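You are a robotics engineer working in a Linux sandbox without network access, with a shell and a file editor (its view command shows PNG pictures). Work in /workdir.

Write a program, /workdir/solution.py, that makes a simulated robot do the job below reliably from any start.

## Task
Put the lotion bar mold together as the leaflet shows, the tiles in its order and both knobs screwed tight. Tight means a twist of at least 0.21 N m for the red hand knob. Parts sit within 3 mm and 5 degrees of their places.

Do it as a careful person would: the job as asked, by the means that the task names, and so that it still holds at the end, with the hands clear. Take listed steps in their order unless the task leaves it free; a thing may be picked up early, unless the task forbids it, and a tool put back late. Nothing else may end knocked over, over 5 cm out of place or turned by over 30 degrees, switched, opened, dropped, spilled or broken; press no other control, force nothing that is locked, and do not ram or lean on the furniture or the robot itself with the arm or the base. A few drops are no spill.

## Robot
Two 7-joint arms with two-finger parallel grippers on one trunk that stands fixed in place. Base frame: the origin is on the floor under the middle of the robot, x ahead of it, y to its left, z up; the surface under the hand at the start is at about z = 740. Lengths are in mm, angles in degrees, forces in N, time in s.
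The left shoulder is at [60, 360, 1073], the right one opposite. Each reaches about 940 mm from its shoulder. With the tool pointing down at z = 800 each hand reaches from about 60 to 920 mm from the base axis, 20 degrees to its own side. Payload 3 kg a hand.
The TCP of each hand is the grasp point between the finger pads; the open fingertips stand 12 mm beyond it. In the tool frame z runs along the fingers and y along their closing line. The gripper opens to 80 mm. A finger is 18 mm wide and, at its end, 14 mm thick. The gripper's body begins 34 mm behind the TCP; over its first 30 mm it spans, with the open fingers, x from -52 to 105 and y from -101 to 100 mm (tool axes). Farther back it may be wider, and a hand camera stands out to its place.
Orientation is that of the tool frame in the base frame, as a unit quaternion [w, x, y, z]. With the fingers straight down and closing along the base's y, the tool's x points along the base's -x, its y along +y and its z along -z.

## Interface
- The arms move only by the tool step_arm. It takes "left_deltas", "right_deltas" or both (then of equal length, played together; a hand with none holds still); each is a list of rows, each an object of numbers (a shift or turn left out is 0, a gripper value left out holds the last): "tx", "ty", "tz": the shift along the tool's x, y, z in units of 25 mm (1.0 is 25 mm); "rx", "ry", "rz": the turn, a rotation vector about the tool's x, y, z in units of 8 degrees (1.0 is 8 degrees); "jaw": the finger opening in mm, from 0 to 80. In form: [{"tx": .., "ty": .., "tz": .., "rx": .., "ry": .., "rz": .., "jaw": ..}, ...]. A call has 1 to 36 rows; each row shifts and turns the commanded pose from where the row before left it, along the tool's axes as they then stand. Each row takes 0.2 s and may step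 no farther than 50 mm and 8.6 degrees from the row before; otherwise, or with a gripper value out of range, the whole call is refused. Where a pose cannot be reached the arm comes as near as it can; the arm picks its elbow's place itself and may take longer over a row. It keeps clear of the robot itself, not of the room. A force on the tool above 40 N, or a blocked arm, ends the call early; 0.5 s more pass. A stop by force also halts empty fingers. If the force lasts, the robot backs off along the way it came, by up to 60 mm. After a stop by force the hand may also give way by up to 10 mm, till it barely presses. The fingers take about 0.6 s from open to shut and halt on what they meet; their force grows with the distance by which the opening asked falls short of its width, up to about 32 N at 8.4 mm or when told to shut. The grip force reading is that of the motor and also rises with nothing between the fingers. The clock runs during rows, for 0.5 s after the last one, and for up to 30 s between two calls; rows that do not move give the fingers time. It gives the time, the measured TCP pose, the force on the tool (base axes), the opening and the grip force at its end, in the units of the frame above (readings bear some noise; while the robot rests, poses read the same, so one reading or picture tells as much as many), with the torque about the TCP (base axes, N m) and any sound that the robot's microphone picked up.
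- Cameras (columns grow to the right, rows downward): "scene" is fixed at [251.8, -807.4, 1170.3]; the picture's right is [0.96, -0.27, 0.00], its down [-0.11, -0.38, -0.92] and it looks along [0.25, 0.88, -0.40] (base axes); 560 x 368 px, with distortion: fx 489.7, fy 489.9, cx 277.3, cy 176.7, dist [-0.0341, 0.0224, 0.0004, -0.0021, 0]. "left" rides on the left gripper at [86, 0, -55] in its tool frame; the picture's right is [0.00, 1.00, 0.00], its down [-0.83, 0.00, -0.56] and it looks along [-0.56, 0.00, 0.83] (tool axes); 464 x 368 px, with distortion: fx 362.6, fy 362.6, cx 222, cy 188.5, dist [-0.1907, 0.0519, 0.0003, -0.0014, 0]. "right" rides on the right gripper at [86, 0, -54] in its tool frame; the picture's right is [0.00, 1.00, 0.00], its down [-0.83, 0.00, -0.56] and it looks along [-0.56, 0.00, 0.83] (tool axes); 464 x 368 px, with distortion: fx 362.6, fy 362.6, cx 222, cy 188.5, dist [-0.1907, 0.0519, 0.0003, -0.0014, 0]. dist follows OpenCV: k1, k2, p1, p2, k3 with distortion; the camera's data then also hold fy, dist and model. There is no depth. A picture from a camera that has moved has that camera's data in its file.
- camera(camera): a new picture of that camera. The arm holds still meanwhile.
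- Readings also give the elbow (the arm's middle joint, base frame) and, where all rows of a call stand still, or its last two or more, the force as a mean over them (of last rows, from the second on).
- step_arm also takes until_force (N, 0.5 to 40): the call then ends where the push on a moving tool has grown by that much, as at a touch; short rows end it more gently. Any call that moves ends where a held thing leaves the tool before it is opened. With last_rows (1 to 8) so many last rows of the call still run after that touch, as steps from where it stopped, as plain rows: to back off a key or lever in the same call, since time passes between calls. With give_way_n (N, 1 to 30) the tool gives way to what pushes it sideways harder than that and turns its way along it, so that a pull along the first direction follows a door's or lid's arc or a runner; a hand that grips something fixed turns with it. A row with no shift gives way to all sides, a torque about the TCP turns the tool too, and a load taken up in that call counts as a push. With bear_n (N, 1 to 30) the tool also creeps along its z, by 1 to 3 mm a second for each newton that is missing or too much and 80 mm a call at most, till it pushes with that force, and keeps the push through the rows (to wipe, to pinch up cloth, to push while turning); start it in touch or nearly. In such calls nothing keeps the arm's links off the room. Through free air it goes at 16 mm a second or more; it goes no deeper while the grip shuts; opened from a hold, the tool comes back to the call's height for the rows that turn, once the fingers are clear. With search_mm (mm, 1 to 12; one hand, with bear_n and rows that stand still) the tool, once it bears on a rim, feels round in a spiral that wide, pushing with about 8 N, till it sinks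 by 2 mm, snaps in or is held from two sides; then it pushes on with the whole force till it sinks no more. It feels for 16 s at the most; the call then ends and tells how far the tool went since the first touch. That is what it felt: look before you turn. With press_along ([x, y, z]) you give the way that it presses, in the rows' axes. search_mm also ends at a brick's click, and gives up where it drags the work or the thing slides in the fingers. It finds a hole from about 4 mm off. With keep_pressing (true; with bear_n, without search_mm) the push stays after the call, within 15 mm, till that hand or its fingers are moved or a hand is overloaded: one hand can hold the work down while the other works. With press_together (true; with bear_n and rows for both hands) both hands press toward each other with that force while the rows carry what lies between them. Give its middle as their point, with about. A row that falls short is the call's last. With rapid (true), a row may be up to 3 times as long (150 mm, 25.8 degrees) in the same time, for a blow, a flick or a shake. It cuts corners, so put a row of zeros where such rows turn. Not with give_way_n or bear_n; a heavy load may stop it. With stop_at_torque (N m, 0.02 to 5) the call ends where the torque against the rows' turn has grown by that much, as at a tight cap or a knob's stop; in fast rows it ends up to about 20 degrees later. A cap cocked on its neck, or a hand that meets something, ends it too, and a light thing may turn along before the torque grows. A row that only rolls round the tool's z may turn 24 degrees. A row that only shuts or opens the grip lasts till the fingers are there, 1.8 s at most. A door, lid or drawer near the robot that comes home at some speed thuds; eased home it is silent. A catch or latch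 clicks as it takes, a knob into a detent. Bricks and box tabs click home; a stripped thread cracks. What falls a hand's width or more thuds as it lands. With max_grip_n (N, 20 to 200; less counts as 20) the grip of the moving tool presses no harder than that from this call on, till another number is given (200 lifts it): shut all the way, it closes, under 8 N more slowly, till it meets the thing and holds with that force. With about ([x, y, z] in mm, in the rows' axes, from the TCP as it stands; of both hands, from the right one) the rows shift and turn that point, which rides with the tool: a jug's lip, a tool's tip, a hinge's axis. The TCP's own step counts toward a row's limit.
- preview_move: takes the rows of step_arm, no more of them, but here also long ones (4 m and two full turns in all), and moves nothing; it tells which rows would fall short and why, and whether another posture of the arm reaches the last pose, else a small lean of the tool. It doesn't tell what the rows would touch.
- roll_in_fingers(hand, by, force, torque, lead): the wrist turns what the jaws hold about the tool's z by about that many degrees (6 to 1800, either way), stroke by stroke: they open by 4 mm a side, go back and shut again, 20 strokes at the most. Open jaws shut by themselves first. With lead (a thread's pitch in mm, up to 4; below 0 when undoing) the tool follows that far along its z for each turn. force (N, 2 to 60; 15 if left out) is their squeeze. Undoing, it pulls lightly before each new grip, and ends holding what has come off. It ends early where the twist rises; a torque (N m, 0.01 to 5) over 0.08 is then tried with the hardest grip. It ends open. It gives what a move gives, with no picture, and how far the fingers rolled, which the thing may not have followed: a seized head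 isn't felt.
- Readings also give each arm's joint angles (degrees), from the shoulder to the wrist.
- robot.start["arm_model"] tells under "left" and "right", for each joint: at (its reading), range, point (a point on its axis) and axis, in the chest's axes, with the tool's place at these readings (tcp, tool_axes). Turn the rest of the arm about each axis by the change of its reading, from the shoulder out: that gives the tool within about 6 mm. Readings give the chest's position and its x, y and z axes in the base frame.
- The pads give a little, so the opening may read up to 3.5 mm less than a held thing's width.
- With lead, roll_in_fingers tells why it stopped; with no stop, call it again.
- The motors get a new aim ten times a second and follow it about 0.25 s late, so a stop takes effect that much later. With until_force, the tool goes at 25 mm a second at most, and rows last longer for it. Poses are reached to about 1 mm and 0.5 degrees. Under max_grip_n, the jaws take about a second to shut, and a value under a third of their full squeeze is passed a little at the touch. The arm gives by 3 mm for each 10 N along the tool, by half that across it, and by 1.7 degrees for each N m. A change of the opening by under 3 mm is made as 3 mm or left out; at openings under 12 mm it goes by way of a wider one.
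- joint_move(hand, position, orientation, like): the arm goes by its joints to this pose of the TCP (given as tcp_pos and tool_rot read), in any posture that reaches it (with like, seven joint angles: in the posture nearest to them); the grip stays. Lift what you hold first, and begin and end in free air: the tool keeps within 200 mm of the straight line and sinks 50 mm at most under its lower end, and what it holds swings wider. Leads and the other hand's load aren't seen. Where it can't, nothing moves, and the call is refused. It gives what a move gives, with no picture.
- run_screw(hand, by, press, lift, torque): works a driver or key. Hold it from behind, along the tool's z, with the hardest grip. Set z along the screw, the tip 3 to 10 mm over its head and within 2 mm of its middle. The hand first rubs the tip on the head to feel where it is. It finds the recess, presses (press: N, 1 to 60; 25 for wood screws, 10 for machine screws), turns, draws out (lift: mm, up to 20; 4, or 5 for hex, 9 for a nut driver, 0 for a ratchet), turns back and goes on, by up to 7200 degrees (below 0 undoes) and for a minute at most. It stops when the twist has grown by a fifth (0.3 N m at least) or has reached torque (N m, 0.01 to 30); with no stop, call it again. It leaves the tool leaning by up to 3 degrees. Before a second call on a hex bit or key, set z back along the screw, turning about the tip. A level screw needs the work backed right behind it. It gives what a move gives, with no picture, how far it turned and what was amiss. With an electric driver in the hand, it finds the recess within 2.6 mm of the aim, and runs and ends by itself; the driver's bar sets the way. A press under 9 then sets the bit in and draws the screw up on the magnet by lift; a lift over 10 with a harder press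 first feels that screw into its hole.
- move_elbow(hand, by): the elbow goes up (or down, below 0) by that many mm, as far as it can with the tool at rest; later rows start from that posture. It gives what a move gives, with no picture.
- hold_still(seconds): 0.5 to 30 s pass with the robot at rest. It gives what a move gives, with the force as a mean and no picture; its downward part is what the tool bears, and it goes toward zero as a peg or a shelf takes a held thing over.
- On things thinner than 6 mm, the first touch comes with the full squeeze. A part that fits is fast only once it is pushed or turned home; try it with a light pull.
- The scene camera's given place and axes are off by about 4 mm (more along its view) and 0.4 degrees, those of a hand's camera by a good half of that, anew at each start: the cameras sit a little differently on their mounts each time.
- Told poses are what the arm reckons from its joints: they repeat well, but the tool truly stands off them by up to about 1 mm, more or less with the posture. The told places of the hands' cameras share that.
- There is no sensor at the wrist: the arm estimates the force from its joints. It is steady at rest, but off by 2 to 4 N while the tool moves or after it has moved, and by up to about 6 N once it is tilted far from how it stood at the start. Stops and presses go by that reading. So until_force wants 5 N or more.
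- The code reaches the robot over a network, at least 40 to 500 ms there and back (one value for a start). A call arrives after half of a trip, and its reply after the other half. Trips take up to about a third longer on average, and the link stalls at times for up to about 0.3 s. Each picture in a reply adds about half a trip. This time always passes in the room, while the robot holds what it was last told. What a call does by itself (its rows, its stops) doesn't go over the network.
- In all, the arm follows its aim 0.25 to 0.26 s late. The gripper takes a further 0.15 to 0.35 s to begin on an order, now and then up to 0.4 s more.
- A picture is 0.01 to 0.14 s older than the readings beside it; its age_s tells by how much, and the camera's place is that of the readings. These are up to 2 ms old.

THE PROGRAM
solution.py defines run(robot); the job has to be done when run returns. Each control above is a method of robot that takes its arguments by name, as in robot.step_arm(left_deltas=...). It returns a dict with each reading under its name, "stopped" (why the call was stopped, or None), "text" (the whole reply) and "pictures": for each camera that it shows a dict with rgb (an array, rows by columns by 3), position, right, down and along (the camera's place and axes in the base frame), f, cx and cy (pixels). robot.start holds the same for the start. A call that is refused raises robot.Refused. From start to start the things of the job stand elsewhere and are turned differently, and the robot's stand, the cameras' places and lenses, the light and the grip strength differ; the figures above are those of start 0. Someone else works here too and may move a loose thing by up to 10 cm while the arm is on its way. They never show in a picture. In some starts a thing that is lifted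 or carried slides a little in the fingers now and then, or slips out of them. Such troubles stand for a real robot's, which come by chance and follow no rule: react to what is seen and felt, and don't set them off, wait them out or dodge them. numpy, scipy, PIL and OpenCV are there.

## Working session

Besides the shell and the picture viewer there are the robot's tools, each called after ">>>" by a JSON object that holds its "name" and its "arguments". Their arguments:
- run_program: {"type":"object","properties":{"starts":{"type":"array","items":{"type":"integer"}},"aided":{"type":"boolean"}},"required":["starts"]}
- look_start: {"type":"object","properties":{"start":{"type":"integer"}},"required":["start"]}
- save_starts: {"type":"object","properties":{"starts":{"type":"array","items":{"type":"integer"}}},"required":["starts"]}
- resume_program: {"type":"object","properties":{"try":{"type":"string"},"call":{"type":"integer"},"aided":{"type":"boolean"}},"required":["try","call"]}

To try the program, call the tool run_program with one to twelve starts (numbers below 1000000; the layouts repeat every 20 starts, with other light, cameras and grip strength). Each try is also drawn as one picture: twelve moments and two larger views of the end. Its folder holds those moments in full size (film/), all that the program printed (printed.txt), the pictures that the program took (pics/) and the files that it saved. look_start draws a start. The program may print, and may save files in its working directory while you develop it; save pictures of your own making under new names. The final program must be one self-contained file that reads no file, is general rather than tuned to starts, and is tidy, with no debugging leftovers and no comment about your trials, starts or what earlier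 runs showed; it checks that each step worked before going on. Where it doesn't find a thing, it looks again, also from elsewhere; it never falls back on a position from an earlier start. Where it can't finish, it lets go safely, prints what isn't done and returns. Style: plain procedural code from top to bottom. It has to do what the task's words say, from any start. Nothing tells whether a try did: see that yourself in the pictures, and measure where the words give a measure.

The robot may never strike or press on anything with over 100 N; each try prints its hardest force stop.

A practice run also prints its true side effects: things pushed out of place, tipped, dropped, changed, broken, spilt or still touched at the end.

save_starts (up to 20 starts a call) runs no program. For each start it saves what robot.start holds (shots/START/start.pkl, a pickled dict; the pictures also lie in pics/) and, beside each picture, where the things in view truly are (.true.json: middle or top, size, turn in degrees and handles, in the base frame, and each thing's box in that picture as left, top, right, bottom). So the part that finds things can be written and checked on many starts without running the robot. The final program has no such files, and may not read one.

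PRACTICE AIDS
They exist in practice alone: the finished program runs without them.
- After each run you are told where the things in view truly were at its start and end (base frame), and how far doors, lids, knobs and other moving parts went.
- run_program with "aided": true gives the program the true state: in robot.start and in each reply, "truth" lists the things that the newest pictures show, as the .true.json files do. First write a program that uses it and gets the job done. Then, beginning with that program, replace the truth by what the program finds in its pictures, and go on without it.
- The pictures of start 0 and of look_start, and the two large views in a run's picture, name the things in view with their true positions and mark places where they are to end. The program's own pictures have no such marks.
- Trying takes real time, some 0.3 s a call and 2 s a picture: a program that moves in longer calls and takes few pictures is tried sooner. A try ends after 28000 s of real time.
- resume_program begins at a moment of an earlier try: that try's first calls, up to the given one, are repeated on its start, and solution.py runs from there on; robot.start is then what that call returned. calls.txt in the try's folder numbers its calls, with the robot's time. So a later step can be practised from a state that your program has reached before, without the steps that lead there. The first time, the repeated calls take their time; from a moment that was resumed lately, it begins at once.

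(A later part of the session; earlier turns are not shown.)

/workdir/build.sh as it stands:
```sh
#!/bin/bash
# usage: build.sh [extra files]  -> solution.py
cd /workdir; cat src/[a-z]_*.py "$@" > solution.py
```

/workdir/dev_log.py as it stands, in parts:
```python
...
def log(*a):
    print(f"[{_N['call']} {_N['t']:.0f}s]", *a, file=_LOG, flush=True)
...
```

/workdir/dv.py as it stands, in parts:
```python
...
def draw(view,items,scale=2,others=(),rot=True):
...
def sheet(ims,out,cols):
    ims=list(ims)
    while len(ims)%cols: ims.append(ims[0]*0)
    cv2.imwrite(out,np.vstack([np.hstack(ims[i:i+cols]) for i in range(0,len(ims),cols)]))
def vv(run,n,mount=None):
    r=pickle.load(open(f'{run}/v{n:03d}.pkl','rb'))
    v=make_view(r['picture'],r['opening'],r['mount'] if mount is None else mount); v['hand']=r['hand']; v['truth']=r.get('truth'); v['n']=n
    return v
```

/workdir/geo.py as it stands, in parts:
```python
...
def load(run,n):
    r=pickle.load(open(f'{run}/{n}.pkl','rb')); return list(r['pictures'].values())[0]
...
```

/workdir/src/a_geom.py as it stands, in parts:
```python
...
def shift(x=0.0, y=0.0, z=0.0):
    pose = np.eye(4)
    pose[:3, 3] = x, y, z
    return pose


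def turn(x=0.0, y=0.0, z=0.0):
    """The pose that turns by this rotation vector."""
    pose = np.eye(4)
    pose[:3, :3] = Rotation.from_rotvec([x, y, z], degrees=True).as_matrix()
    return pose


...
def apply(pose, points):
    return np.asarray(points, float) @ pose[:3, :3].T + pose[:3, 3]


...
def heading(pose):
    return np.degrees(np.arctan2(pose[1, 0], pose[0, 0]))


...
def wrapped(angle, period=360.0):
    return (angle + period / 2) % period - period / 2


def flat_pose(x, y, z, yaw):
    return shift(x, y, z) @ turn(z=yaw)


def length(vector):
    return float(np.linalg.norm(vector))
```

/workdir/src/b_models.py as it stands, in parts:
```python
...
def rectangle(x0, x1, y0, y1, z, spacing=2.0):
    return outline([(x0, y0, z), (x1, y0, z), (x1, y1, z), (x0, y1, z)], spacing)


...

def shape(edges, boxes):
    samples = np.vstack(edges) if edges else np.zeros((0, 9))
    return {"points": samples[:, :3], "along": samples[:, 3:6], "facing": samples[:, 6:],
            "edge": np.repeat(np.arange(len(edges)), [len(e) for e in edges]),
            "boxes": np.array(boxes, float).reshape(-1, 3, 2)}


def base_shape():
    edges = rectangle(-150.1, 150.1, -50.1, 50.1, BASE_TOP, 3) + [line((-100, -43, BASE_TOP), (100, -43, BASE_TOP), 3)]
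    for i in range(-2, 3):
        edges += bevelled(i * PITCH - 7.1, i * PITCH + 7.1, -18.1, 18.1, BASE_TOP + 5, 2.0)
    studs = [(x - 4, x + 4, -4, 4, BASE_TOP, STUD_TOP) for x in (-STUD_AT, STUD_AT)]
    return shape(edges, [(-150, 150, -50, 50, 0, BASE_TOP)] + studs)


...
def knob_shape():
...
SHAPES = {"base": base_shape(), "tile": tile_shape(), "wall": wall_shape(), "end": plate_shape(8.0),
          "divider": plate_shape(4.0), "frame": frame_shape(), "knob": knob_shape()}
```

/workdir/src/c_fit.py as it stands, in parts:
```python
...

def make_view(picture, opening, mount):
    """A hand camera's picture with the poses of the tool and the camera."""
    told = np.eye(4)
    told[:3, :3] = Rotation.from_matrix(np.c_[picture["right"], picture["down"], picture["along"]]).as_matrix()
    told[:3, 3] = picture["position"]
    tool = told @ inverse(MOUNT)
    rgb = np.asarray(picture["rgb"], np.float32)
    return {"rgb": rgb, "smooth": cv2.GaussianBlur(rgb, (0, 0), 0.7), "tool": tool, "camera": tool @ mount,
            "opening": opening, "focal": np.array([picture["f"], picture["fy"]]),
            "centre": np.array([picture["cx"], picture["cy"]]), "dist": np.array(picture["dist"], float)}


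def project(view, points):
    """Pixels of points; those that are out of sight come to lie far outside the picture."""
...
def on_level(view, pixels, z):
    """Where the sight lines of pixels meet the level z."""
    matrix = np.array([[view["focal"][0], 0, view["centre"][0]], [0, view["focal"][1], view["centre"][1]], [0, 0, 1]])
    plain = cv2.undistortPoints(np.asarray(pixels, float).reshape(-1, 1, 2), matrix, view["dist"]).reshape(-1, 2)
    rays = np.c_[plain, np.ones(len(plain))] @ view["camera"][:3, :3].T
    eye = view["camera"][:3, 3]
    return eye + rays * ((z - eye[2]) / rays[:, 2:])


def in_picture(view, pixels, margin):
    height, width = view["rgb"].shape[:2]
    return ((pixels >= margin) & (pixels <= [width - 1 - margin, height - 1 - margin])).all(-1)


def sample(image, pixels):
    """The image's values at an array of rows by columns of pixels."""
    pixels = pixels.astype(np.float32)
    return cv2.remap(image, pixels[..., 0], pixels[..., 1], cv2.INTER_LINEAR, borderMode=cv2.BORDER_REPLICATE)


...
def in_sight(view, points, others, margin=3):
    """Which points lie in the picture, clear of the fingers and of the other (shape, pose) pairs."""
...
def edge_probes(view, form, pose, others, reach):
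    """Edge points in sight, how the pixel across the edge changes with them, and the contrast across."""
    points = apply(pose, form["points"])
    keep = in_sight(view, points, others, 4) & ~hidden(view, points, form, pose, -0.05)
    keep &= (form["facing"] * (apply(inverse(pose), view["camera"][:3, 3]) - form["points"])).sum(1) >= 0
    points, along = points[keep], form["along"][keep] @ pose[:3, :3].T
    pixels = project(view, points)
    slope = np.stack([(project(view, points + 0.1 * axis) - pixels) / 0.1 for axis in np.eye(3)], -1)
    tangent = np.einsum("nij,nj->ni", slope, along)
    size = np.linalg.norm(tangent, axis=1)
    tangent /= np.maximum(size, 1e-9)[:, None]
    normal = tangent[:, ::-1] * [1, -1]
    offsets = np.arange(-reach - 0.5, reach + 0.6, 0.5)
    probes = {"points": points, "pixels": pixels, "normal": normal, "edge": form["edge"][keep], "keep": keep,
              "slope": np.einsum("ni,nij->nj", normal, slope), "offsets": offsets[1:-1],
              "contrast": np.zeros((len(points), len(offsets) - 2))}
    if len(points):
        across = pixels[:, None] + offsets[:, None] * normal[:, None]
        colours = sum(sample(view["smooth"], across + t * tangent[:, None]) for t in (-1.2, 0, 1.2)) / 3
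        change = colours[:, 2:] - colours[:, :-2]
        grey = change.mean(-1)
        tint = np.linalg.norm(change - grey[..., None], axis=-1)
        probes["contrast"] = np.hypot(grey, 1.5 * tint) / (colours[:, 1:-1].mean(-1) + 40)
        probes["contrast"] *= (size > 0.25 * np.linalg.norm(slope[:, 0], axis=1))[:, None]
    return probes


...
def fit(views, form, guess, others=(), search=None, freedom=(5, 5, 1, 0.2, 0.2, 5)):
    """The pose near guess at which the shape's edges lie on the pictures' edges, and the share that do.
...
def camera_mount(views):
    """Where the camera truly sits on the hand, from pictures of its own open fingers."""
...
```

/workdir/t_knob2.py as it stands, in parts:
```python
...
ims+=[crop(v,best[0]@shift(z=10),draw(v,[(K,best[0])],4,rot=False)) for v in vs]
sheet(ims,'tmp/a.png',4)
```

```bash
cd /workdir
cat > show.py <<'E'
from dv import *
run=sys.argv[1]; cols=int(sys.argv[2]); sc=float(sys.argv[3]); ims=[]
for a in sys.argv[4:]:
    r=run
    if ':' in a: r,a=a.split(':'); r=glob.glob(f'runs/*_start{r}')[-1] if not r.startswith('runs') else r
    im=draw(vv(r,int(a)),[],sc); cv2.putText(im,f'{r[-8:]} {a}',(150,18),0,0.55,(0,255,255),2); ims.append(im)
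sheet(ims,'tmp/a.png',cols)
E
python3 show.py runs/008_start21 3 1.1 2 3 6 20:2 20:6 20:7
```

```text
(no output)
```

View /workdir/tmp/a.png

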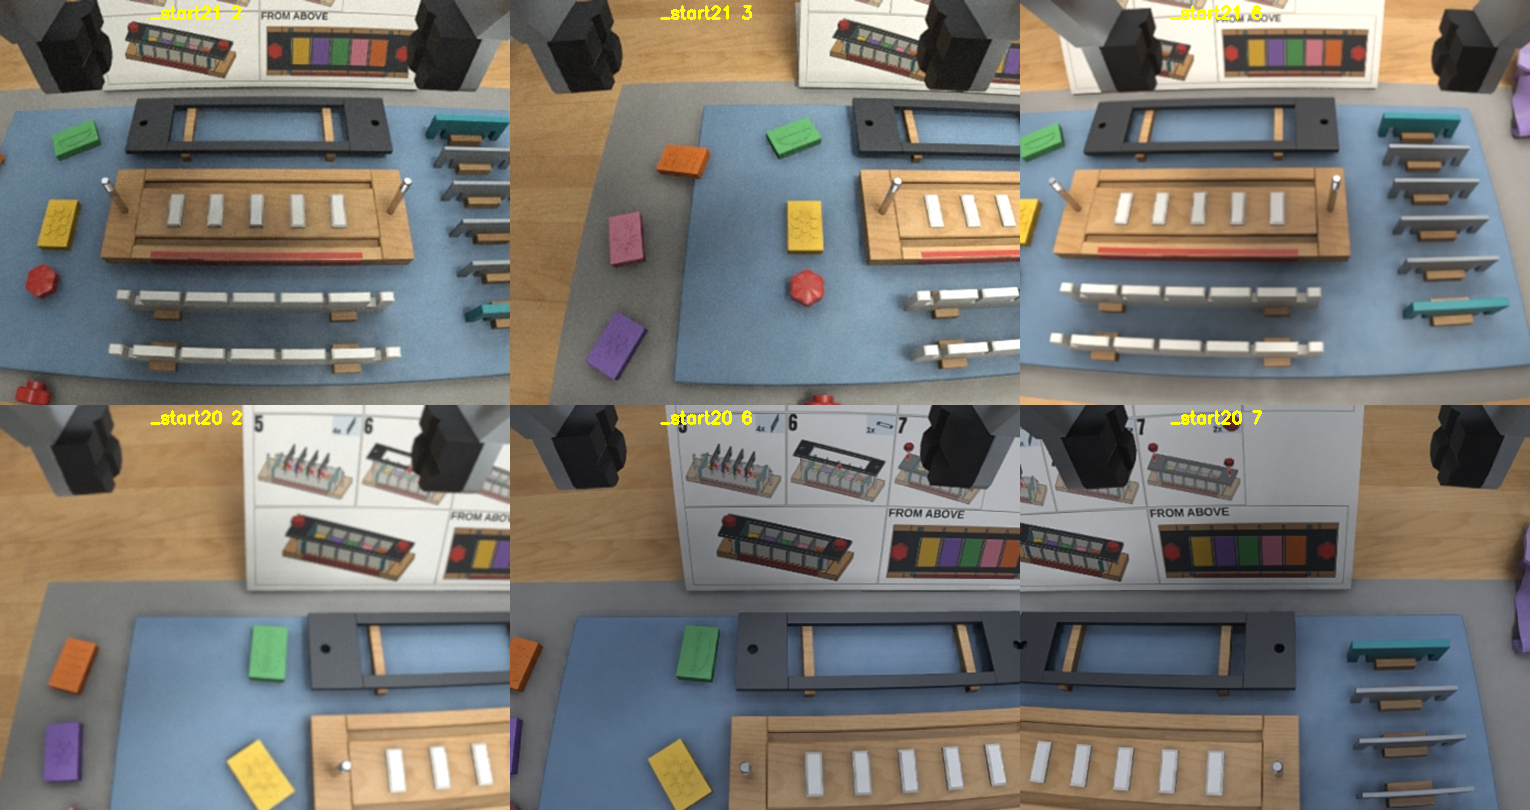

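```bash
cd /workdir && python3 - <<'E'
s=open('/workdir/src/b_models.py').read()
old=s[s.index('def shape(edges'):s.index('def base_shape')]
new='''def lattice(boxes, inset):
    """Points about 4 mm apart, fewer in large boxes, that fill the boxes up to inset from their faces."""
    points = [np.zeros((0, 3))]
    for box in boxes:
        axes = [np.linspace(low + inset, high - inset, int(min(60, 2 + (high - low) // 4.5))) for low, high in box]
        points.append(np.stack(np.meshgrid(*axes), -1).reshape(-1, 3))
    return np.vstack(points)


def shape(edges, boxes):
    samples = np.vstack(edges) if edges else np.zeros((0, 9))
    return {"points": samples[:, :3], "along": samples[:, 3:6], "facing": samples[:, 6:],
            "boxes": np.array(boxes, float).reshape(-1, 3, 2)}


'''
s=s.replace(old,new)
s=s.replace('"knob": knob_shape()}','''"knob": knob_shape(),
          "board": shape([], [(-322, 322, -162, 162, -10, 0)]), "leaflet": shape([], [(-220, 220, 0, 315, -6, 0)])}
for form in SHAPES.values():
    form["inner"] = lattice(form["boxes"], 1.5)''')
open('/workdir/src/b_models.py','w').write(s)
s=open('/workdir/src/c_fit.py').read()
s=s.replace('"normal": normal, "edge": form["edge"][keep], "keep": keep,','')
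s=s.replace('probes = {"points": points, "pixels": pixels, \n              "slope"','probes = {"points": points, "pixels": pixels, "slope"')
s=s.replace('def make_view(picture, opening, mount):','def make_view(picture, opening, mount, gain=1.0):')
s=s.replace('rgb = np.asarray(picture["rgb"], np.float32)\n    return {"rgb": rgb, "smooth": cv2.GaussianBlur(rgb, (0, 0), 0.7), "tool": tool,','rgb = np.asarray(picture["rgb"], np.float32)\n    smooth = cv2.GaussianBlur(rgb, (0, 0), 0.7)\n    hsv = cv2.cvtColor(smooth * np.float32(gain) / 255, cv2.COLOR_RGB2HSV)\n    return {"rgb": rgb, "smooth": smooth, "hsv": hsv, "tool": tool,')
open('/workdir/src/c_fit.py','w').write(s)
E
cat > src/d_find.py <<'E'
# ---------------------------------------------------------------- finding things by their colours

TABLE = 740.0
BOARD_TOP = TABLE + 10
CELL = 2.0
FIELD = np.stack(np.meshgrid(np.arange(260, 940, CELL), np.arange(-540, 720, CELL), indexing="ij"), -1)

# hue, its tolerance, least and most saturation
COLOURS = {"yellow": (48, 10, 0.48, 1), "orange": (20, 9, 0.55, 1), "pink": (332, 17, 0.2, 0.58),
           "purple": (264, 24, 0.25, 1), "green": (132, 26, 0.22, 1), "red": (0, 11, 0.3, 1),
           "teal": (182, 16, 0.25, 1), "blue": (212, 13, 0.22, 0.7), "wood": (32, 12, 0.18, 0.62),
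           "pale": (0, 180, 0, 0.22), "dark": (0, 180, 0, 0.25)}
TILE_COLOURS = ("yellow", "orange", "pink", "purple", "green")


def white_balance(views):
    """Gains that turn the pictures' nearly grey pixels grey."""
    pixels = np.vstack([view["smooth"][::4, ::4].reshape(-1, 3) for view in views])
    pixels = pixels[(pixels.min(1) > 60) & (pixels.max(1) < 245)]
    gain = np.ones(3)
    for limit in (0.2, 0.12, 0.08):
        balanced = pixels * gain
        grey = pixels[np.ptp(balanced, axis=1) < limit * balanced.max(1)]
        if len(grey) > 100:
            gain = np.median(grey.mean(1, keepdims=True) / grey, axis=0)
    return gain


def colour_map(view, colour):
    """How well each pixel goes with a colour, from 0 to 1."""
    hue, saturation, value = np.moveaxis(view["hsv"], -1, 0)
    middle, tolerance, least, most = COLOURS[colour]
    inside = (np.abs(wrapped(hue - middle)) <= tolerance) & (saturation >= least) & (saturation <= most)
    return np.float32(inside * {"pale": value, "dark": 1.01 - value}.get(colour, 1))


def overhead(views, colour, z, others):
    """A map of the field at the level z: how well each cell goes with a colour."""
    points = np.dstack([FIELD, np.full(FIELD.shape[:2], z)])
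    total, weight = np.zeros((2, *FIELD.shape[:2]), np.float32)
    for view in views:
        seen = in_sight(view, points[::3, ::3].reshape(-1, 3), others).reshape(points[::3, ::3].shape[:2])
        seen = ndimage.binary_erosion(seen).repeat(3, 0).repeat(3, 1)[:len(points), :points.shape[1]]
        nearness = seen * (300 / np.linalg.norm(points - view["camera"][:3, 3], axis=-1)) ** 4
        total += nearness * sample(colour_map(view, colour), project(view, points))
        weight += nearness
    return total / np.maximum(weight, 1e-6)


def rectangles(picture, size, count):
    """The best places (score, x, y, yaw) of a rectangle that stands out in an overhead map."""
    inner = tuple(int(side / CELL) // 2 * 2 + 1 for side in size)
    outer = (inner[0] + 6, inner[1] + 6)
    rows, columns = np.nonzero(picture > 0.1)
    if not len(rows):
        return []
    middle = np.array([rows.min() + rows.max(), columns.min() + columns.max()]) / 2
    half = int(np.hypot(np.ptp(rows), np.ptp(columns)) / 2) + 8
    places = []
    for yaw in np.arange(0, 180, np.clip(400 / size[0], 2, 10)):
        axes = turn(z=yaw)[:2, :2]
        warp = np.c_[axes, middle - axes @ [half, half]]
        turned = cv2.warpAffine(picture, warp[::-1], (2 * half, 2 * half), flags=cv2.INTER_LINEAR | cv2.WARP_INVERSE_MAP)
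        inside, around = cv2.blur(turned, inner), cv2.blur(turned, outer)
        score = (inside - around) / (1 - np.prod(inner) / np.prod(outer))
        for _ in range(count):
            _, best, _, peak = cv2.minMaxLoc(score)
            places.append((best, *(FIELD[0, 0] + CELL * (warp @ (*peak, 1))), yaw))
            cv2.rectangle(score, np.subtract(peak, outer) // 1 + np.array(outer) // 3, np.add(peak, outer) - np.array(outer) // 3, 0, -1)
    kept = []
    for place in sorted(places, reverse=True):
        offsets = [turn(z=-other[3])[:2, :2] @ np.subtract(place[1:3], other[1:3]) for other in kept]
        if place[0] > 0.08 and all((np.abs(offset) > np.add(size, 16) / 2).any() for offset in offsets):
            kept.append(place)
    return kept[:count]


def colour_share(views, kind, colour, pose, others):
    """The share of a part's body that shows its colour, where it is in sight."""
    points = apply(pose, SHAPES[kind]["inner"][::1 + len(SHAPES[kind]["inner"]) // 400])
    shown = [sample(colour_map(view, colour), project(view, points)[None])[0][in_sight(view, points, others)] > 0
             for view in views]
    shown = np.concatenate(shown)
    return shown.mean() if len(shown) > 10 else 0.0


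def find_board(views):
    blue = ndimage.binary_opening(overhead(views, "blue", BOARD_TOP, ()) > 0.5, iterations=2)
    labels, count = ndimage.label(ndimage.binary_dilation(blue, iterations=8))
    if count == 0:
        return None
    largest = labels == 1 + np.bincount(labels.ravel())[1:].argmax()
    (x, y), (first, second), yaw = cv2.minAreaRect(np.float32(FIELD[blue & largest]))
    return flat_pose(x, y, BOARD_TOP, yaw + 90 * (second > first)), (first, second)


E
cat >> dv.py <<'E'
def survey_views(run):
    out=[]
    for ns in ((0,1,2,3),(4,5,6,7)):
        raw=[vv(run,n) for n in ns]; m=camera_mount(raw); g=white_balance(raw)
        for n in ns:
            r=pickle.load(open(f'{run}/v{n:03d}.pkl','rb')); v=make_view(r['picture'],r['opening'],m,g); v['gain']=g; out.append(v)
    return out
def truth(s):
    T={}
    for f in glob.glob(f'/workdir/shots/{s%20}/pics/*.true.json'):
        d=json.load(open(f))
        for t in (d if isinstance(d,list) else d['things']):
            if t['centre'] not in [u['centre'] for u in T.get(t['name'],[])]: T.setdefault(t['name'],[]).append(t)
    return T
def srun(s): return f'/workdir/runs/{"008" if s<30 else "009"}_start{s}'
E
cat > t_find.py <<'E'
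from dv import *
for s in map(int,sys.argv[1:]):
    vs=survey_views(srun(s)); T=truth(s); t=time.time()
    b,sz=find_board(vs)
    print(s,vs[0]['gain'],vs[4]['gain'],'board',b[:3,3],round(heading(b),1),np.array(sz),T['mold base'][0]['centre'])
    for col,size,z,n in (('wood',(300,100),770,1),('dark',(296,78),770,1),('pale',(236,8),794,2),('teal',(92,8),788,2),('pale',(92,4),788,4),('red',(26,26),760,2))+tuple((c,(54,34),757,1) for c in TILE_COLOURS):
        t=time.time(); o=overhead(vs,col,z,()); t1=time.time()-t
        print('  ',col,size,[np.round(r,2).tolist() for r in rectangles(o,size,n+2)],round(t1,1),round(time.time()-t,1))
E
python3 t_find.py 21
```

```text
21 [0.97 0.98 1.05] [0.96 0.99 1.05] board [661. 140. 750.] 90.0 [656. 318.] [661.0, 140.0, 790.0]
   wood (300, 100) [[0.74, 661.0, 140.0, 90.0], [0.7, 887.0, 430.0, 90.0], [0.62, 889.0, -152.0, 90.0]] 0.2 0.7
   dark (296, 78) [[0.32, 396.47, 183.01, 94.0], [0.31, 623.0, -266.0, 0.0], [0.28, 410.74, 566.85, 84.0]] 0.2 0.7
   pale (236, 8) [[0.55, 523.0, 139.0, 90.0], [0.5, 569.0, 139.0, 90.0], [0.38, 931.0, 235.0, 90.0], [0.37, 931.0, 33.0, 90.0]] 0.2 0.8
   teal (92, 8) [[0.72, 555.01, -103.04, 91.3], [0.49, 771.09, -104.12, 91.3], [0.2, 542.22, -173.2, 65.22], [0.17, 547.98, -48.17, 108.7]] 0.2 0.3
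   pale (92, 4) [[0.47, 523.48, 213.24, 91.3], [0.46, 933.47, 42.53, 91.3], [0.46, 933.25, -35.5, 91.3], [0.45, 524.81, 67.23, 91.3], [0.44, 571.51, 212.33, 91.3], [0.43, 570.79, 68.28, 91.3]] 0.2 0.6
   red (26, 26) [[0.72, 586.94, 350.38, 60.0], [0.68, 482.12, 337.94, 50.0], [0.57, 908.17, 121.23, 120.0], [0.41, 920.0, 194.0, 0.0]] 0.2 0.3
   yellow (54, 34) [[0.84, 652.0, 349.0, 0.0], [0.61, 910.0, 87.0, 0.0]] 0.2 0.3
   orange (54, 34) [[0.79, 731.27, 482.46, 81.48], [0.55, 910.81, -19.22, 170.37]] 0.3 0.3
   pink (54, 34) [[0.76, 638.17, 531.5, 14.81], [0.57, 910.0, 7.0, 0.0]] 0.2 0.3
   purple (54, 34) [[0.84, 531.8, 524.13, 155.56], [0.61, 910.1, 61.61, 177.78], [0.56, 907.28, -353.19, 81.48]] 0.3 0.4
   green (54, 34) [[0.67, 763.02, 357.93, 118.52], [0.63, 910.0, 34.0, 0.0]] 0.3 0.3
```

```bash
cd /workdir && cat > t_col.py <<'E'
from dv import *
N={'honeycomb tile':'yellow','flower tile':'purple','leaf tile':'green','star tile':'pink','stripe tile':'orange','red hand knob':'red','mold end':'teal','mold divider':'div','long mold wall':'wall','clamp frame':'frame','mold base':'wood'}
S={}
for s in range(20,40):
    vs=survey_views(srun(s)); T=truth(s)
    for name,c in N.items():
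        for t in T.get(name,[]):
            P=flat_pose(*t['centre'][:2],t['foot_top_z'][1],t['yaw'])
            pts={'frame':[(x,y,0) for x in (-120,-110,110,120) for y in (-25,25)],'wood':[(x,y,-59) for x in (-130,130) for y in (-30,30)],'wall':[(x,0,-1) for x in (-80,-40,0,40,80)],'div':[(0,y,-1) for y in (-20,0,20)],'teal':[(0,y,-1) for y in (-20,0,20)],'red':[(x,y,-2) for x in (-6,6) for y in (-6,6)]}.get(c,[(x,y,-3) for x in (-8,8) for y in (-15,15)])
            sets=[(c,apply(P,pts))]
            if c=='wood':
                x,y=t['centre'][:2]; sets+=[('blue',np.array([(x+a,y+b,750) for a in (-130,-40,40) for b in (-310,)])),('grey',np.array([(x+a,y-380,740) for a in (-130,-40,40)]))]
            for cc,p in sets:
              for v in vs:
                k=in_sight(v,p,())
                if k.sum()>=2: S.setdefault(cc,[]).append(np.median(sample(v['hsv'],project(v,p[k])[None])[0],0))
for c,a in S.items():
    a=np.array(a); 
    if c=='red': a[:,0]=wrapped(a[:,0])
    print(c,len(a),*[np.percentile(a[:,i],[0,3,50,97,100]).round(2) for i in range(3)])
E
python3 t_col.py
```

```text
yellow 113 [43.24 43.72 45.26 51.78 66.42] [0.42 0.52 0.64 0.7  0.71] [0.6  0.63 0.86 1.   1.05]
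purple 81 [259.68 260.52 262.48 263.71 263.88] [0.36 0.37 0.42 0.45 0.46] [0.49 0.52 0.72 0.91 1.03]
green 113 [128.14 128.67 130.67 132.98 133.71] [0.37 0.38 0.4  0.44 0.46] [0.43 0.45 0.65 0.82 0.93]
pink 70 [318.19 332.   339.52 342.29 342.99] [0.18 0.26 0.35 0.39 0.4 ] [0.53 0.58 0.83 0.96 0.98]
orange 85 [20.81 21.33 22.85 25.28 30.19] [0.52 0.59 0.7  0.75 0.77] [0.47 0.53 0.79 0.96 1.02]
red 87 [-179.96 -164.43    1.97  179.17  179.71] [0.36 0.39 0.55 0.65 0.66] [0.4  0.46 0.77 0.95 0.95]
teal 101 [187.93 188.52 189.66 191.21 192.  ] [0.35 0.38 0.47 0.57 0.58] [0.44 0.46 0.61 0.73 0.8 ]
div 231 [113.35 204.43 215.81 226.63 269.59] [0.03 0.04 0.08 0.12 0.19] [0.35 0.42 0.6  0.74 0.83]
wall 129 [  6.75  16.54 193.21 316.55 355.21] [0.   0.   0.02 0.09 0.11] [0.73 0.77 0.96 1.04 1.05]
frame 139 [212.21 216.18 219.79 225.25 225.62] [0.06 0.08 0.1  0.12 0.13] [0.23 0.25 0.35 0.46 0.5 ]
wood 126 [28.8  29.57 30.83 31.94 44.56] [0.25 0.35 0.4  0.43 0.45] [0.45 0.56 0.75 0.9  0.95]
blue 41 [ 34.06 210.3  211.51 213.34 305.07] [0.01 0.07 0.32 0.34 0.34] [0.49 0.49 0.61 0.74 0.76]
grey 36 [ 38.92  49.06 167.71 256.62 268.41] [0.   0.   0.01 0.02 0.02] [0.37 0.39 0.51 0.66 0.69]
```

```bash
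cd /workdir && python3 - <<'E'
s=open('/workdir/src/d_find.py').read()
s=s[:s.index('def find_board')]
s=s.replace('''COLOURS = {"yellow": (48, 10, 0.48, 1), "orange": (20, 9, 0.55, 1), "pink": (332, 17, 0.2, 0.58),
           "purple": (264, 24, 0.25, 1), "green": (132, 26, 0.22, 1), "red": (0, 11, 0.3, 1),
           "teal": (182, 16, 0.25, 1), "blue": (212, 13, 0.22, 0.7), "wood": (32, 12, 0.18, 0.62),
           "pale": (0, 180, 0, 0.22), "dark": (0, 180, 0, 0.25)}''','''COLOURS = {"yellow": (51, 14, 0.45, 1), "orange": (20, 8, 0.53, 1), "pink": (330, 19, 0.17, 0.55),
           "purple": (266, 24, 0.22, 1), "green": (131, 28, 0.22, 1), "red": (1, 11, 0.3, 1),
           "teal": (184, 16, 0.25, 1), "blue": (212, 11, 0.22, 0.7), "wood": (31, 10, 0.18, 0.6),
           "pale": (0, 180, 0, 0.21), "dark": (0, 180, 0, 0.25)}''')
s=s.replace('''    """Gains that turn the pictures' nearly grey pixels grey."""
    pixels = np.vstack([view["smooth"][::4, ::4].reshape(-1, 3) for view in views])
''','''    """Gains that turn the pictures' nearly grey pixels grey and even out their brightness."""
    pixels = np.vstack([view["smooth"][::4, ::4].reshape(-1, 3) for view in views])
    brightness = np.median(pixels.max(1)) / 150
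''').replace("    return gain\n","    return gain / brightness\n")
s=s.replace('''{"pale": value, "dark": 1.01 - value}.get(colour, 1))''','''{"pale": value, "dark": np.clip(2.8 - 5 * value, 0, 1)}.get(colour, 1))''')
s=s.replace('''        seen = in_sight(view, points[::3, ::3].reshape(-1, 3), others).reshape(points[::3, ::3].shape[:2])
''','''        eye = view["camera"][:3, 3]
        below = eye + (points[::3, ::3] - eye) * (eye[2] - TABLE) / (eye[2] - z)
        seen = in_sight(view, below.reshape(-1, 3), others).reshape(below.shape[:2])
''').replace('''np.linalg.norm(points - view["camera"][:3, 3], axis=-1)''','np.linalg.norm(points - eye, axis=-1)')
s=s.replace('''            cv2.rectangle(score, np.subtract(peak, outer) // 1 + np.array(outer) // 3, np.add(peak, outer) - np.array(outer) // 3, 0, -1)
''','''            cv2.rectangle(score, peak - reach, peak + reach, 0, -1)
''').replace('''    places = []
''','''    reach, places = np.array(outer) * 2 // 3, []
''')
s+='''def find_board(views):
    blue = ndimage.binary_opening(overhead(views, "blue", BOARD_TOP, ()) > 0.5, iterations=2)
    labels, count = ndimage.label(ndimage.binary_dilation(blue, iterations=8))
    if count == 0:
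        return None
    largest = labels == 1 + np.bincount(labels.ravel())[1:].argmax()
    (x, y), (first, second), yaw = cv2.minAreaRect(np.float32(FIELD[blue & largest]))
    return flat_pose(x, y, BOARD_TOP, yaw + 90 * (second > first))


def read_leaflet(views):
    """The leaflet's pose, and the tiles' colours from left to right in its picture from above."""
    for view in views:
        spots = []
        for colour in TILE_COLOURS:
            _, _, stats, centres = cv2.connectedComponentsWithStats(np.uint8(colour_map(view, colour)))
            large = 1 + np.argsort(-stats[1:, cv2.CC_STAT_AREA])[:5]
            spots.append([(*on_level(view, centres[i], ROW_LEVEL)[0], colour) for i in large
                          if stats[i, cv2.CC_STAT_AREA] > 60])
        for row in itertools.product(*spots):
            row = sorted(row, key=lambda spot: -spot[1])
            places = np.array([spot[:3] for spot in row])
            step = (places[4] - places[0]) / 4
            if abs(length(step) - ROW_PITCH) < 3 and np.abs(np.diff(places, axis=0) - step).max() < 4:
                pose = flat_pose(*places.mean(0), np.degrees(np.arctan2(step[1], step[0])))
                return pose @ turn(x=60) @ shift(-102, -49, 0), [spot[3] for spot in row]
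    return None, None


def find_parts(views, kind, colour, count, others):
    """The poses of the likeliest parts of a kind, each with a score."""
    found = []
    for rest, size, top in RESTS[kind]:
        picture = overhead(views, colour, BOARD_TOP + top, others)
        for score, x, y, yaw in rectangles(picture, size, count + 3):
            guess = flat_pose(x, y, BOARD_TOP, yaw) @ rest
            best = max((fit(views, SHAPES[kind], guess @ turn(z=flip), others, search=(6, 6, 12, 0, 0, 0), freedom=(5, 5, 5, 1, 1, 3)) for flip in (0,)), key=lambda r: r[1])
            found.append((score, best[1], colour_share(views, kind, colour, best[0], others), best[0]))
    return found


'''
s=s.replace('''TILE_COLOURS = ("yellow", "orange", "pink", "purple", "green")
''','''TILE_COLOURS = ("yellow", "orange", "pink", "purple", "green")
ROW_LEVEL, ROW_PITCH = TABLE + 42, 25.0
RESTS = {"base": [(shift(), (300, 100), 20)], "frame": [(shift(z=8), (296, 78), 16)], "wall": [(shift(), (236, 8), 44)],
         "end": [(shift(), (92, 8), 38)], "divider": [(shift(), (92, 4), 38)], "tile": [(shift(z=-5), (54, 34), 7)],
         "knob": [(shift(z=-5), (26, 26), 10)]}
''')
open('/workdir/src/d_find.py','w').write(s)
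s=open('/workdir/src/b_models.py').read()
s=s.replace('(-322, 322, -162, 162, -10, 0)','(-330, 330, -161, 161, -10, 0)').replace('(-220, 220, 0, 315, -6, 0)','(-220, 220, 0, 315, -120, 0)')
open('/workdir/src/b_models.py','w').write(s)
E
cat > t_find.py <<'E'
from dv import *
NAME={'base':'mold base','frame':'clamp frame','wall':'long mold wall','end':'mold end','divider':'mold divider','knob':'red hand knob','yellow':'honeycomb tile','purple':'flower tile','green':'leaf tile','pink':'star tile','orange':'stripe tile'}
for s in map(int,sys.argv[1:]):
    vs=survey_views(srun(s)); T=truth(s); t=time.time()
    b=find_board(vs); lp,order=read_leaflet(vs)
    print(s,'board',b[:3,3],round(heading(b),1),'leaflet',lp[:3,3]-b[:3,3],round(heading(lp),1),''.join(c[0] for c in order))
    others=[(SHAPES['leaflet'],lp)]
    for kind,col,n in (('base','wood',1),('frame','dark',1),('wall','pale',2),('end','teal',2),('divider','pale',4),('knob','red',2))+tuple(('tile',c,1) for c in TILE_COLOURS):
        t=time.time(); f=find_parts(vs,kind,col,n,others); f.sort(key=lambda r:-r[0]*r[1]*r[2])
        tt=T.get(NAME[col if kind=='tile' else kind],[])
        def err(p):
            if not tt: return ''
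            d=[np.r_[p[:2,3]-u['centre'][:2],p[2,3]-u['foot_top_z'][0]] for u in tt]; return str(min(d,key=length).round().astype(int))
        print('  ',kind,col,' '.join(f'({a:.2f} {b_:.2f} {c:.2f}){err(p) if i<n else ""}' for i,(a,b_,c,p) in enumerate(f[:n+1])),round(time.time()-t,1))
        if kind in('base','wall'): others+=[(SHAPES[kind],r[3]) for r in f[:n]]
E
python3 t_find.py 21 20 26
```

```text
21 board [661. 140. 750.] 90.0 leaflet [195.51  -1.17 -10.44] -89.9 ypgpo
   base wood (0.74 0.79 0.83)[0 0 3] (0.63 0.25 0.76) 1.8
   frame dark (0.30 0.17 0.84)[-152 -407  -15] (0.41 0.12 0.50) 1.7
   wall pale (0.62 0.73 1.00)[0 0 2] (0.57 0.74 1.00)[1 0 2] (0.30 0.32 1.00) 2.1
   end teal (0.71 0.71 0.96)[2 1 0] (0.50 0.80 0.85)[ 2  1 -1] (0.22 0.47 0.50) 1.8
   divider pale (0.43 0.78 0.83)[ 2  1 -1] (0.42 0.76 0.85)[1 0 0] (0.40 0.70 0.86)[2 1 0] (0.39 0.77 0.74)[ 1  1 -1] (0.31 0.19 0.78) 2.3
   knob red (0.73 0.52 1.00)[0 0 0] (0.69 0.55 0.89)[-108  -12   -8] 1.0
   tile yellow (0.86 0.69 0.98)[ 0 -1  1] 0.8
   tile orange (0.80 0.51 0.95)[ 3 -1  4] 0.8
   tile pink (0.72 0.74 1.00)[ 0 -2  3] 0.9
   tile purple (0.80 0.88 1.00)[ 1 -1  3] (0.49 0.40 0.82) 1.3
   tile green (0.65 0.85 0.98)[ 0 -1  1] 0.9
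20 board [512. -61. 750.] 90.0 leaflet [193.15   2.22 -10.44] -90.1 ypgpo
   base wood (0.83 0.85 0.85)[ 0 -1  1] (0.50 0.12 1.00) 1.7
   frame dark (0.24 0.22 0.97)[ 26 700  -3] (0.25 0.25 0.57) 1.6
   wall pale (0.51 0.86 1.00)[ 0 -1  1] (0.29 0.33 0.89)[  4 -11   3] (0.27 0.30 1.00) 1.8
   end teal (0.65 0.80 0.95)[ 1 -1  0] (0.60 0.60 0.32)[ 7  0 -4] (0.25 0.21 0.31) 1.4
   divider pale (0.41 0.73 0.95)[ 0 -1  0] (0.41 0.75 0.89)[ 0 -1  0] (0.39 0.71 0.92)[ 0 -1 -1] (0.40 0.68 0.88)[ 1 -1  1] (0.22 0.29 1.00) 1.9
   knob red (0.76 0.53 1.00)[-51  24  -3] (0.79 0.41 1.00)[ 0 -1 -2] 0.8
   tile yellow (0.89 0.72 0.98)[ 0 -1 -1] 0.7
   tile orange (0.71 0.82 1.00)[-1 -1  0] 0.7
   tile pink (0.67 0.79 1.00)[-1 -1  7] 0.7
   tile purple (0.73 0.87 1.00)[0 0 0] (0.46 0.42 0.91) 1.1
   tile green (0.83 0.88 0.99)[ 1  0 -2] 0.7
26 board [613.39  -9.81 750.  ] 89.6 leaflet [180.3   -1.29 -10.44] -91.4 ypgpo
   base wood (0.75 0.84 0.80)[-1 -1  1] (0.56 0.22 0.92) 1.4
   frame dark (0.30 0.74 0.98)[-1 -1 -1] (0.41 0.34 0.78) 1.5
   wall pale (0.54 0.56 1.00)[-1 -1  0] (0.54 0.54 1.00)[0 0 1] (0.29 0.20 0.83) 1.9
   end teal (0.78 0.69 0.97)[-2 -1  0] (0.51 0.87 0.89)[-1 -1 -1] (0.31 0.10 0.33) 1.5
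   divider pale (0.41 0.74 0.94)[-2 -1  0] (0.35 0.79 0.91)[-2 -1  1] (0.33 0.83 0.84)[-2 -1  0] (0.32 0.73 0.92)[-2 -1  0] (0.31 0.36 0.93) 2.1
   knob red (0.71 0.59 0.92)[ 0 -1 -2] (0.72 0.50 0.99)[-85 102 -10] 0.9
   tile yellow (0.63 0.66 0.72)[0 0 1] 0.7
   tile orange (0.73 0.64 0.85)[1 0 0] 0.7
   tile pink (0.73 0.80 0.94)[ 1 -1  2] 0.8
   tile purple (0.66 0.81 1.00)[1 0 0] (0.48 0.50 0.91) 1.2
   tile green (0.74 0.84 0.99)[ 1  0 -1] 0.7
```

```bash
cd /workdir && python3 - <<'E'
s=open('/workdir/src/d_find.py').read()
old=s[s.index('def rectangles'):s.index('def colour_share')]
new='''def rectangles(picture, size, window, count):
    """The best places (score, x, y, yaw) of a rectangle, less its window, that stands out in a map."""
    inner, hole = (tuple(int(side / CELL) // 2 * 2 + 1 for side in sides) for sides in (size, window))
    outer = (inner[0] + 6, inner[1] + 6)
    rows, columns = np.nonzero(picture > 0.1)
    if not len(rows):
        return []
    middle = np.array([rows.min() + rows.max(), columns.min() + columns.max()]) / 2
    half = int(np.hypot(np.ptp(rows), np.ptp(columns)) / 2) + 8
    reach, places = np.array(outer) * 2 // 3, []
    for yaw in np.arange(0, 180, np.clip(400 / size[0], 2, 10)):
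        axes = turn(z=yaw)[:2, :2]
        warp = np.c_[axes, middle - axes @ [half, half]]
        turned = cv2.warpAffine(picture, warp[::-1], (2 * half, 2 * half), flags=cv2.INTER_LINEAR | cv2.WARP_INVERSE_MAP)
        whole, face, gap = (cv2.boxFilter(turned, -1, sides, normalize=False) for sides in (outer, inner, hole))
        area = float(np.prod(inner) - np.prod(hole))
        score = (face - gap) / area - (whole - face + gap) / float(np.prod(outer) - area)
        for _ in range(count):
            _, best, _, peak = cv2.minMaxLoc(score)
            places.append((best, *(FIELD[0, 0] + CELL * (warp @ (*peak, 1))), yaw))
            cv2.rectangle(score, peak - reach, peak + reach, 0, -1)
    kept = []
    for place in sorted(places, reverse=True):
        offsets = [turn(z=-other[3])[:2, :2] @ np.subtract(place[1:3], other[1:3]) for other in kept]
        if place[0] > 0.08 and all((np.abs(offset) > np.add(size, 16) / 2).any() for offset in offsets):
            kept.append(place)
    return kept[:count]


'''
s=s.replace(old,new).replace('rectangles(picture, size, count + 3)','rectangles(picture, size, (200, 54) if kind == "frame" else (0, 0), count + 3)')
s=s.replace('''                          if stats[i, cv2.CC_STAT_AREA] > 60])''','''                          if stats[i, cv2.CC_STAT_AREA] > 60 and in_picture(view, centres[i], 22)])''')
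open('/workdir/src/d_find.py','w').write(s)
s=open('/workdir/t_find.py').read()
s=s.replace("        print('  ',kind","        bad=len(f)<n or any(r[0]*r[1]*r[2]<0.15 for r in f[:n]) or (len(f)>n and np.prod(f[n][:3])>0.6*np.prod(f[n-1][:3])) or (tt and kind!='knob' and len(tt)>=n and any(min(length(r[3][:2,3]-u['centre'][:2]) for u in tt)>4.5 for r in f[:n]))\n        if bad: print('  ',kind")
open('/workdir/t_find.py','w').write(s)
E
(python3 t_find.py $(seq 20 29) > tmp/o1.txt &  python3 t_find.py $(seq 30 39) > tmp/o2.txt; wait); cat tmp/o1.txt tmp/o2.txt
```

```text
20 board [512. -61. 750.] 90.0 leaflet [193.15   2.22 -10.44] -90.1 ypgpo
   wall pale (0.51 0.86 1.00)[ 0 -1  1] (0.29 0.33 0.89)[  4 -11   3] (0.27 0.30 1.00) 1.9
   end teal (0.64 0.80 0.95)[ 1 -1  0] (0.60 0.60 0.32)[ 7  0 -4] (0.25 0.21 0.31) 1.5
21 board [661. 140. 750.] 90.0 leaflet [195.51  -1.17 -10.44] -89.9 ypgpo
22 board [561.88  90.98 750.  ] 90.2 leaflet [192.89   0.29 -10.44] -90.2 ypgpo
23 board [609.58  39.06 750.  ] 90.3 leaflet [197.54   1.53 -10.44] -90.6 ypgpo
24 board [516.68  33.44 750.  ] 91.6 leaflet [191.13   5.01 -10.44] -90.0 ypgpo
   wall pale (0.46 0.65 1.00)[ 2 -2  2] (0.24 0.26 0.69)[  -3 -101   -9] (0.24 0.17 1.00) 1.9
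25 board [510.    60.25 750.  ] 91.6 leaflet [194.74  28.52 -10.44] -89.9 ypgpo
   wall pale (0.44 0.88 1.00)[ 0 -1  0] (0.27 0.28 1.00)[261  62   1] (0.19 0.33 0.94) 1.6
26 board [613.39  -9.81 750.  ] 89.6 leaflet [189.67   0.27 -10.44] -89.4 ypgpo
27 board [660. 140. 750.] 90.0 leaflet [194.37  -0.67 -10.44] -89.9 ypgpo
28 board [510.  89. 750.] 90.0 leaflet [194.74  -0.08 -10.44] -90.2 ypgpo
   wall pale (0.51 0.65 0.99)[-1 -1  2] (0.26 0.26 1.00)[252  61  12] (0.19 0.25 1.00) 1.9
29 board [514.72  14.05 750.  ] 92.1 leaflet [190.29  26.25 -10.44] -89.8 ypgpo
   wall pale (0.44 0.84 1.00)[ 0 -1 -1] (0.22 0.30 1.00)[258 -66  11] (0.27 0.26 0.85) 1.7
30 board [564.07 -17.59 750.  ] 92.4 leaflet [189.48   6.48 -10.44] -88.8 ypgpo
31 board [514.9  -48.75 750.  ] 90.6 leaflet [189.65  37.68 -10.44] -90.1 ypgpo
   wall pale (0.43 0.70 1.00)[-1 -2  2] (0.24 0.31 1.00)[252 114   5] (0.29 0.28 0.87) 1.8
   divider pale (0.40 0.70 0.90)[-1 -1 -1] (0.39 0.71 0.87)[-1  0  0] (0.38 0.65 0.90)[0 0 1] (0.34 0.64 0.85)[-1 -1  2] (0.32 0.42 1.00) 2.0
32 board [506.27  25.22 750.  ] 91.0 leaflet [196.69  15.14 -10.44] -90.0 ypgpo
   wall pale (0.46 0.81 0.99)[-1 -1  0] (0.21 0.24 1.00)[266 -68   9] (0.19 0.26 0.63) 1.8
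   divider pale (0.43 0.77 0.93)[ 0 -2  0] (0.37 0.72 0.97)[ 0 -2  2] (0.37 0.75 0.89)[ 0 -1  0] (0.39 0.64 0.94)[ 0 -1  1] (0.38 0.38 1.00) 2.0
33 board [506. -13. 750.] 90.0 leaflet [198.84   2.8  -10.44] -90.2 ypgpo
   wall pale (0.49 0.89 1.00)[-1  0  2] (0.27 0.28 1.00)[269 -79   8] (0.20 0.34 0.93) 1.8
   knob red (0.71 0.43 1.00)[ 0 -1 -2] (0.19 0.54 1.00)[-75  -9   1] 0.9
34 board [575.04 113.51 750.  ] 89.5 leaflet [181.54  25.62 -10.44] -90.4 ypgpo
35 board [559.81  -9.   750.  ] 90.2 leaflet [199.36   1.57 -10.44] -92.0 ypgpo
36 board [559.  41. 750.] 90.0 leaflet [196.48  -2.   -10.44] -89.8 ypgpo
37 board [611. -10. 750.] 90.0 leaflet [197.02   1.07 -10.44] -90.4 ypgpo
38 board [520.08  14.71 750.  ] 88.5 leaflet [185.7   25.47 -10.44] -90.1 ypgpo
   knob red (0.73 0.43 1.00)[ 0  1 -5] 0.7
39 board [568.18 -41.76 750.  ] 89.3 leaflet [187.    32.73 -10.44] -90.5 ypgpo
```

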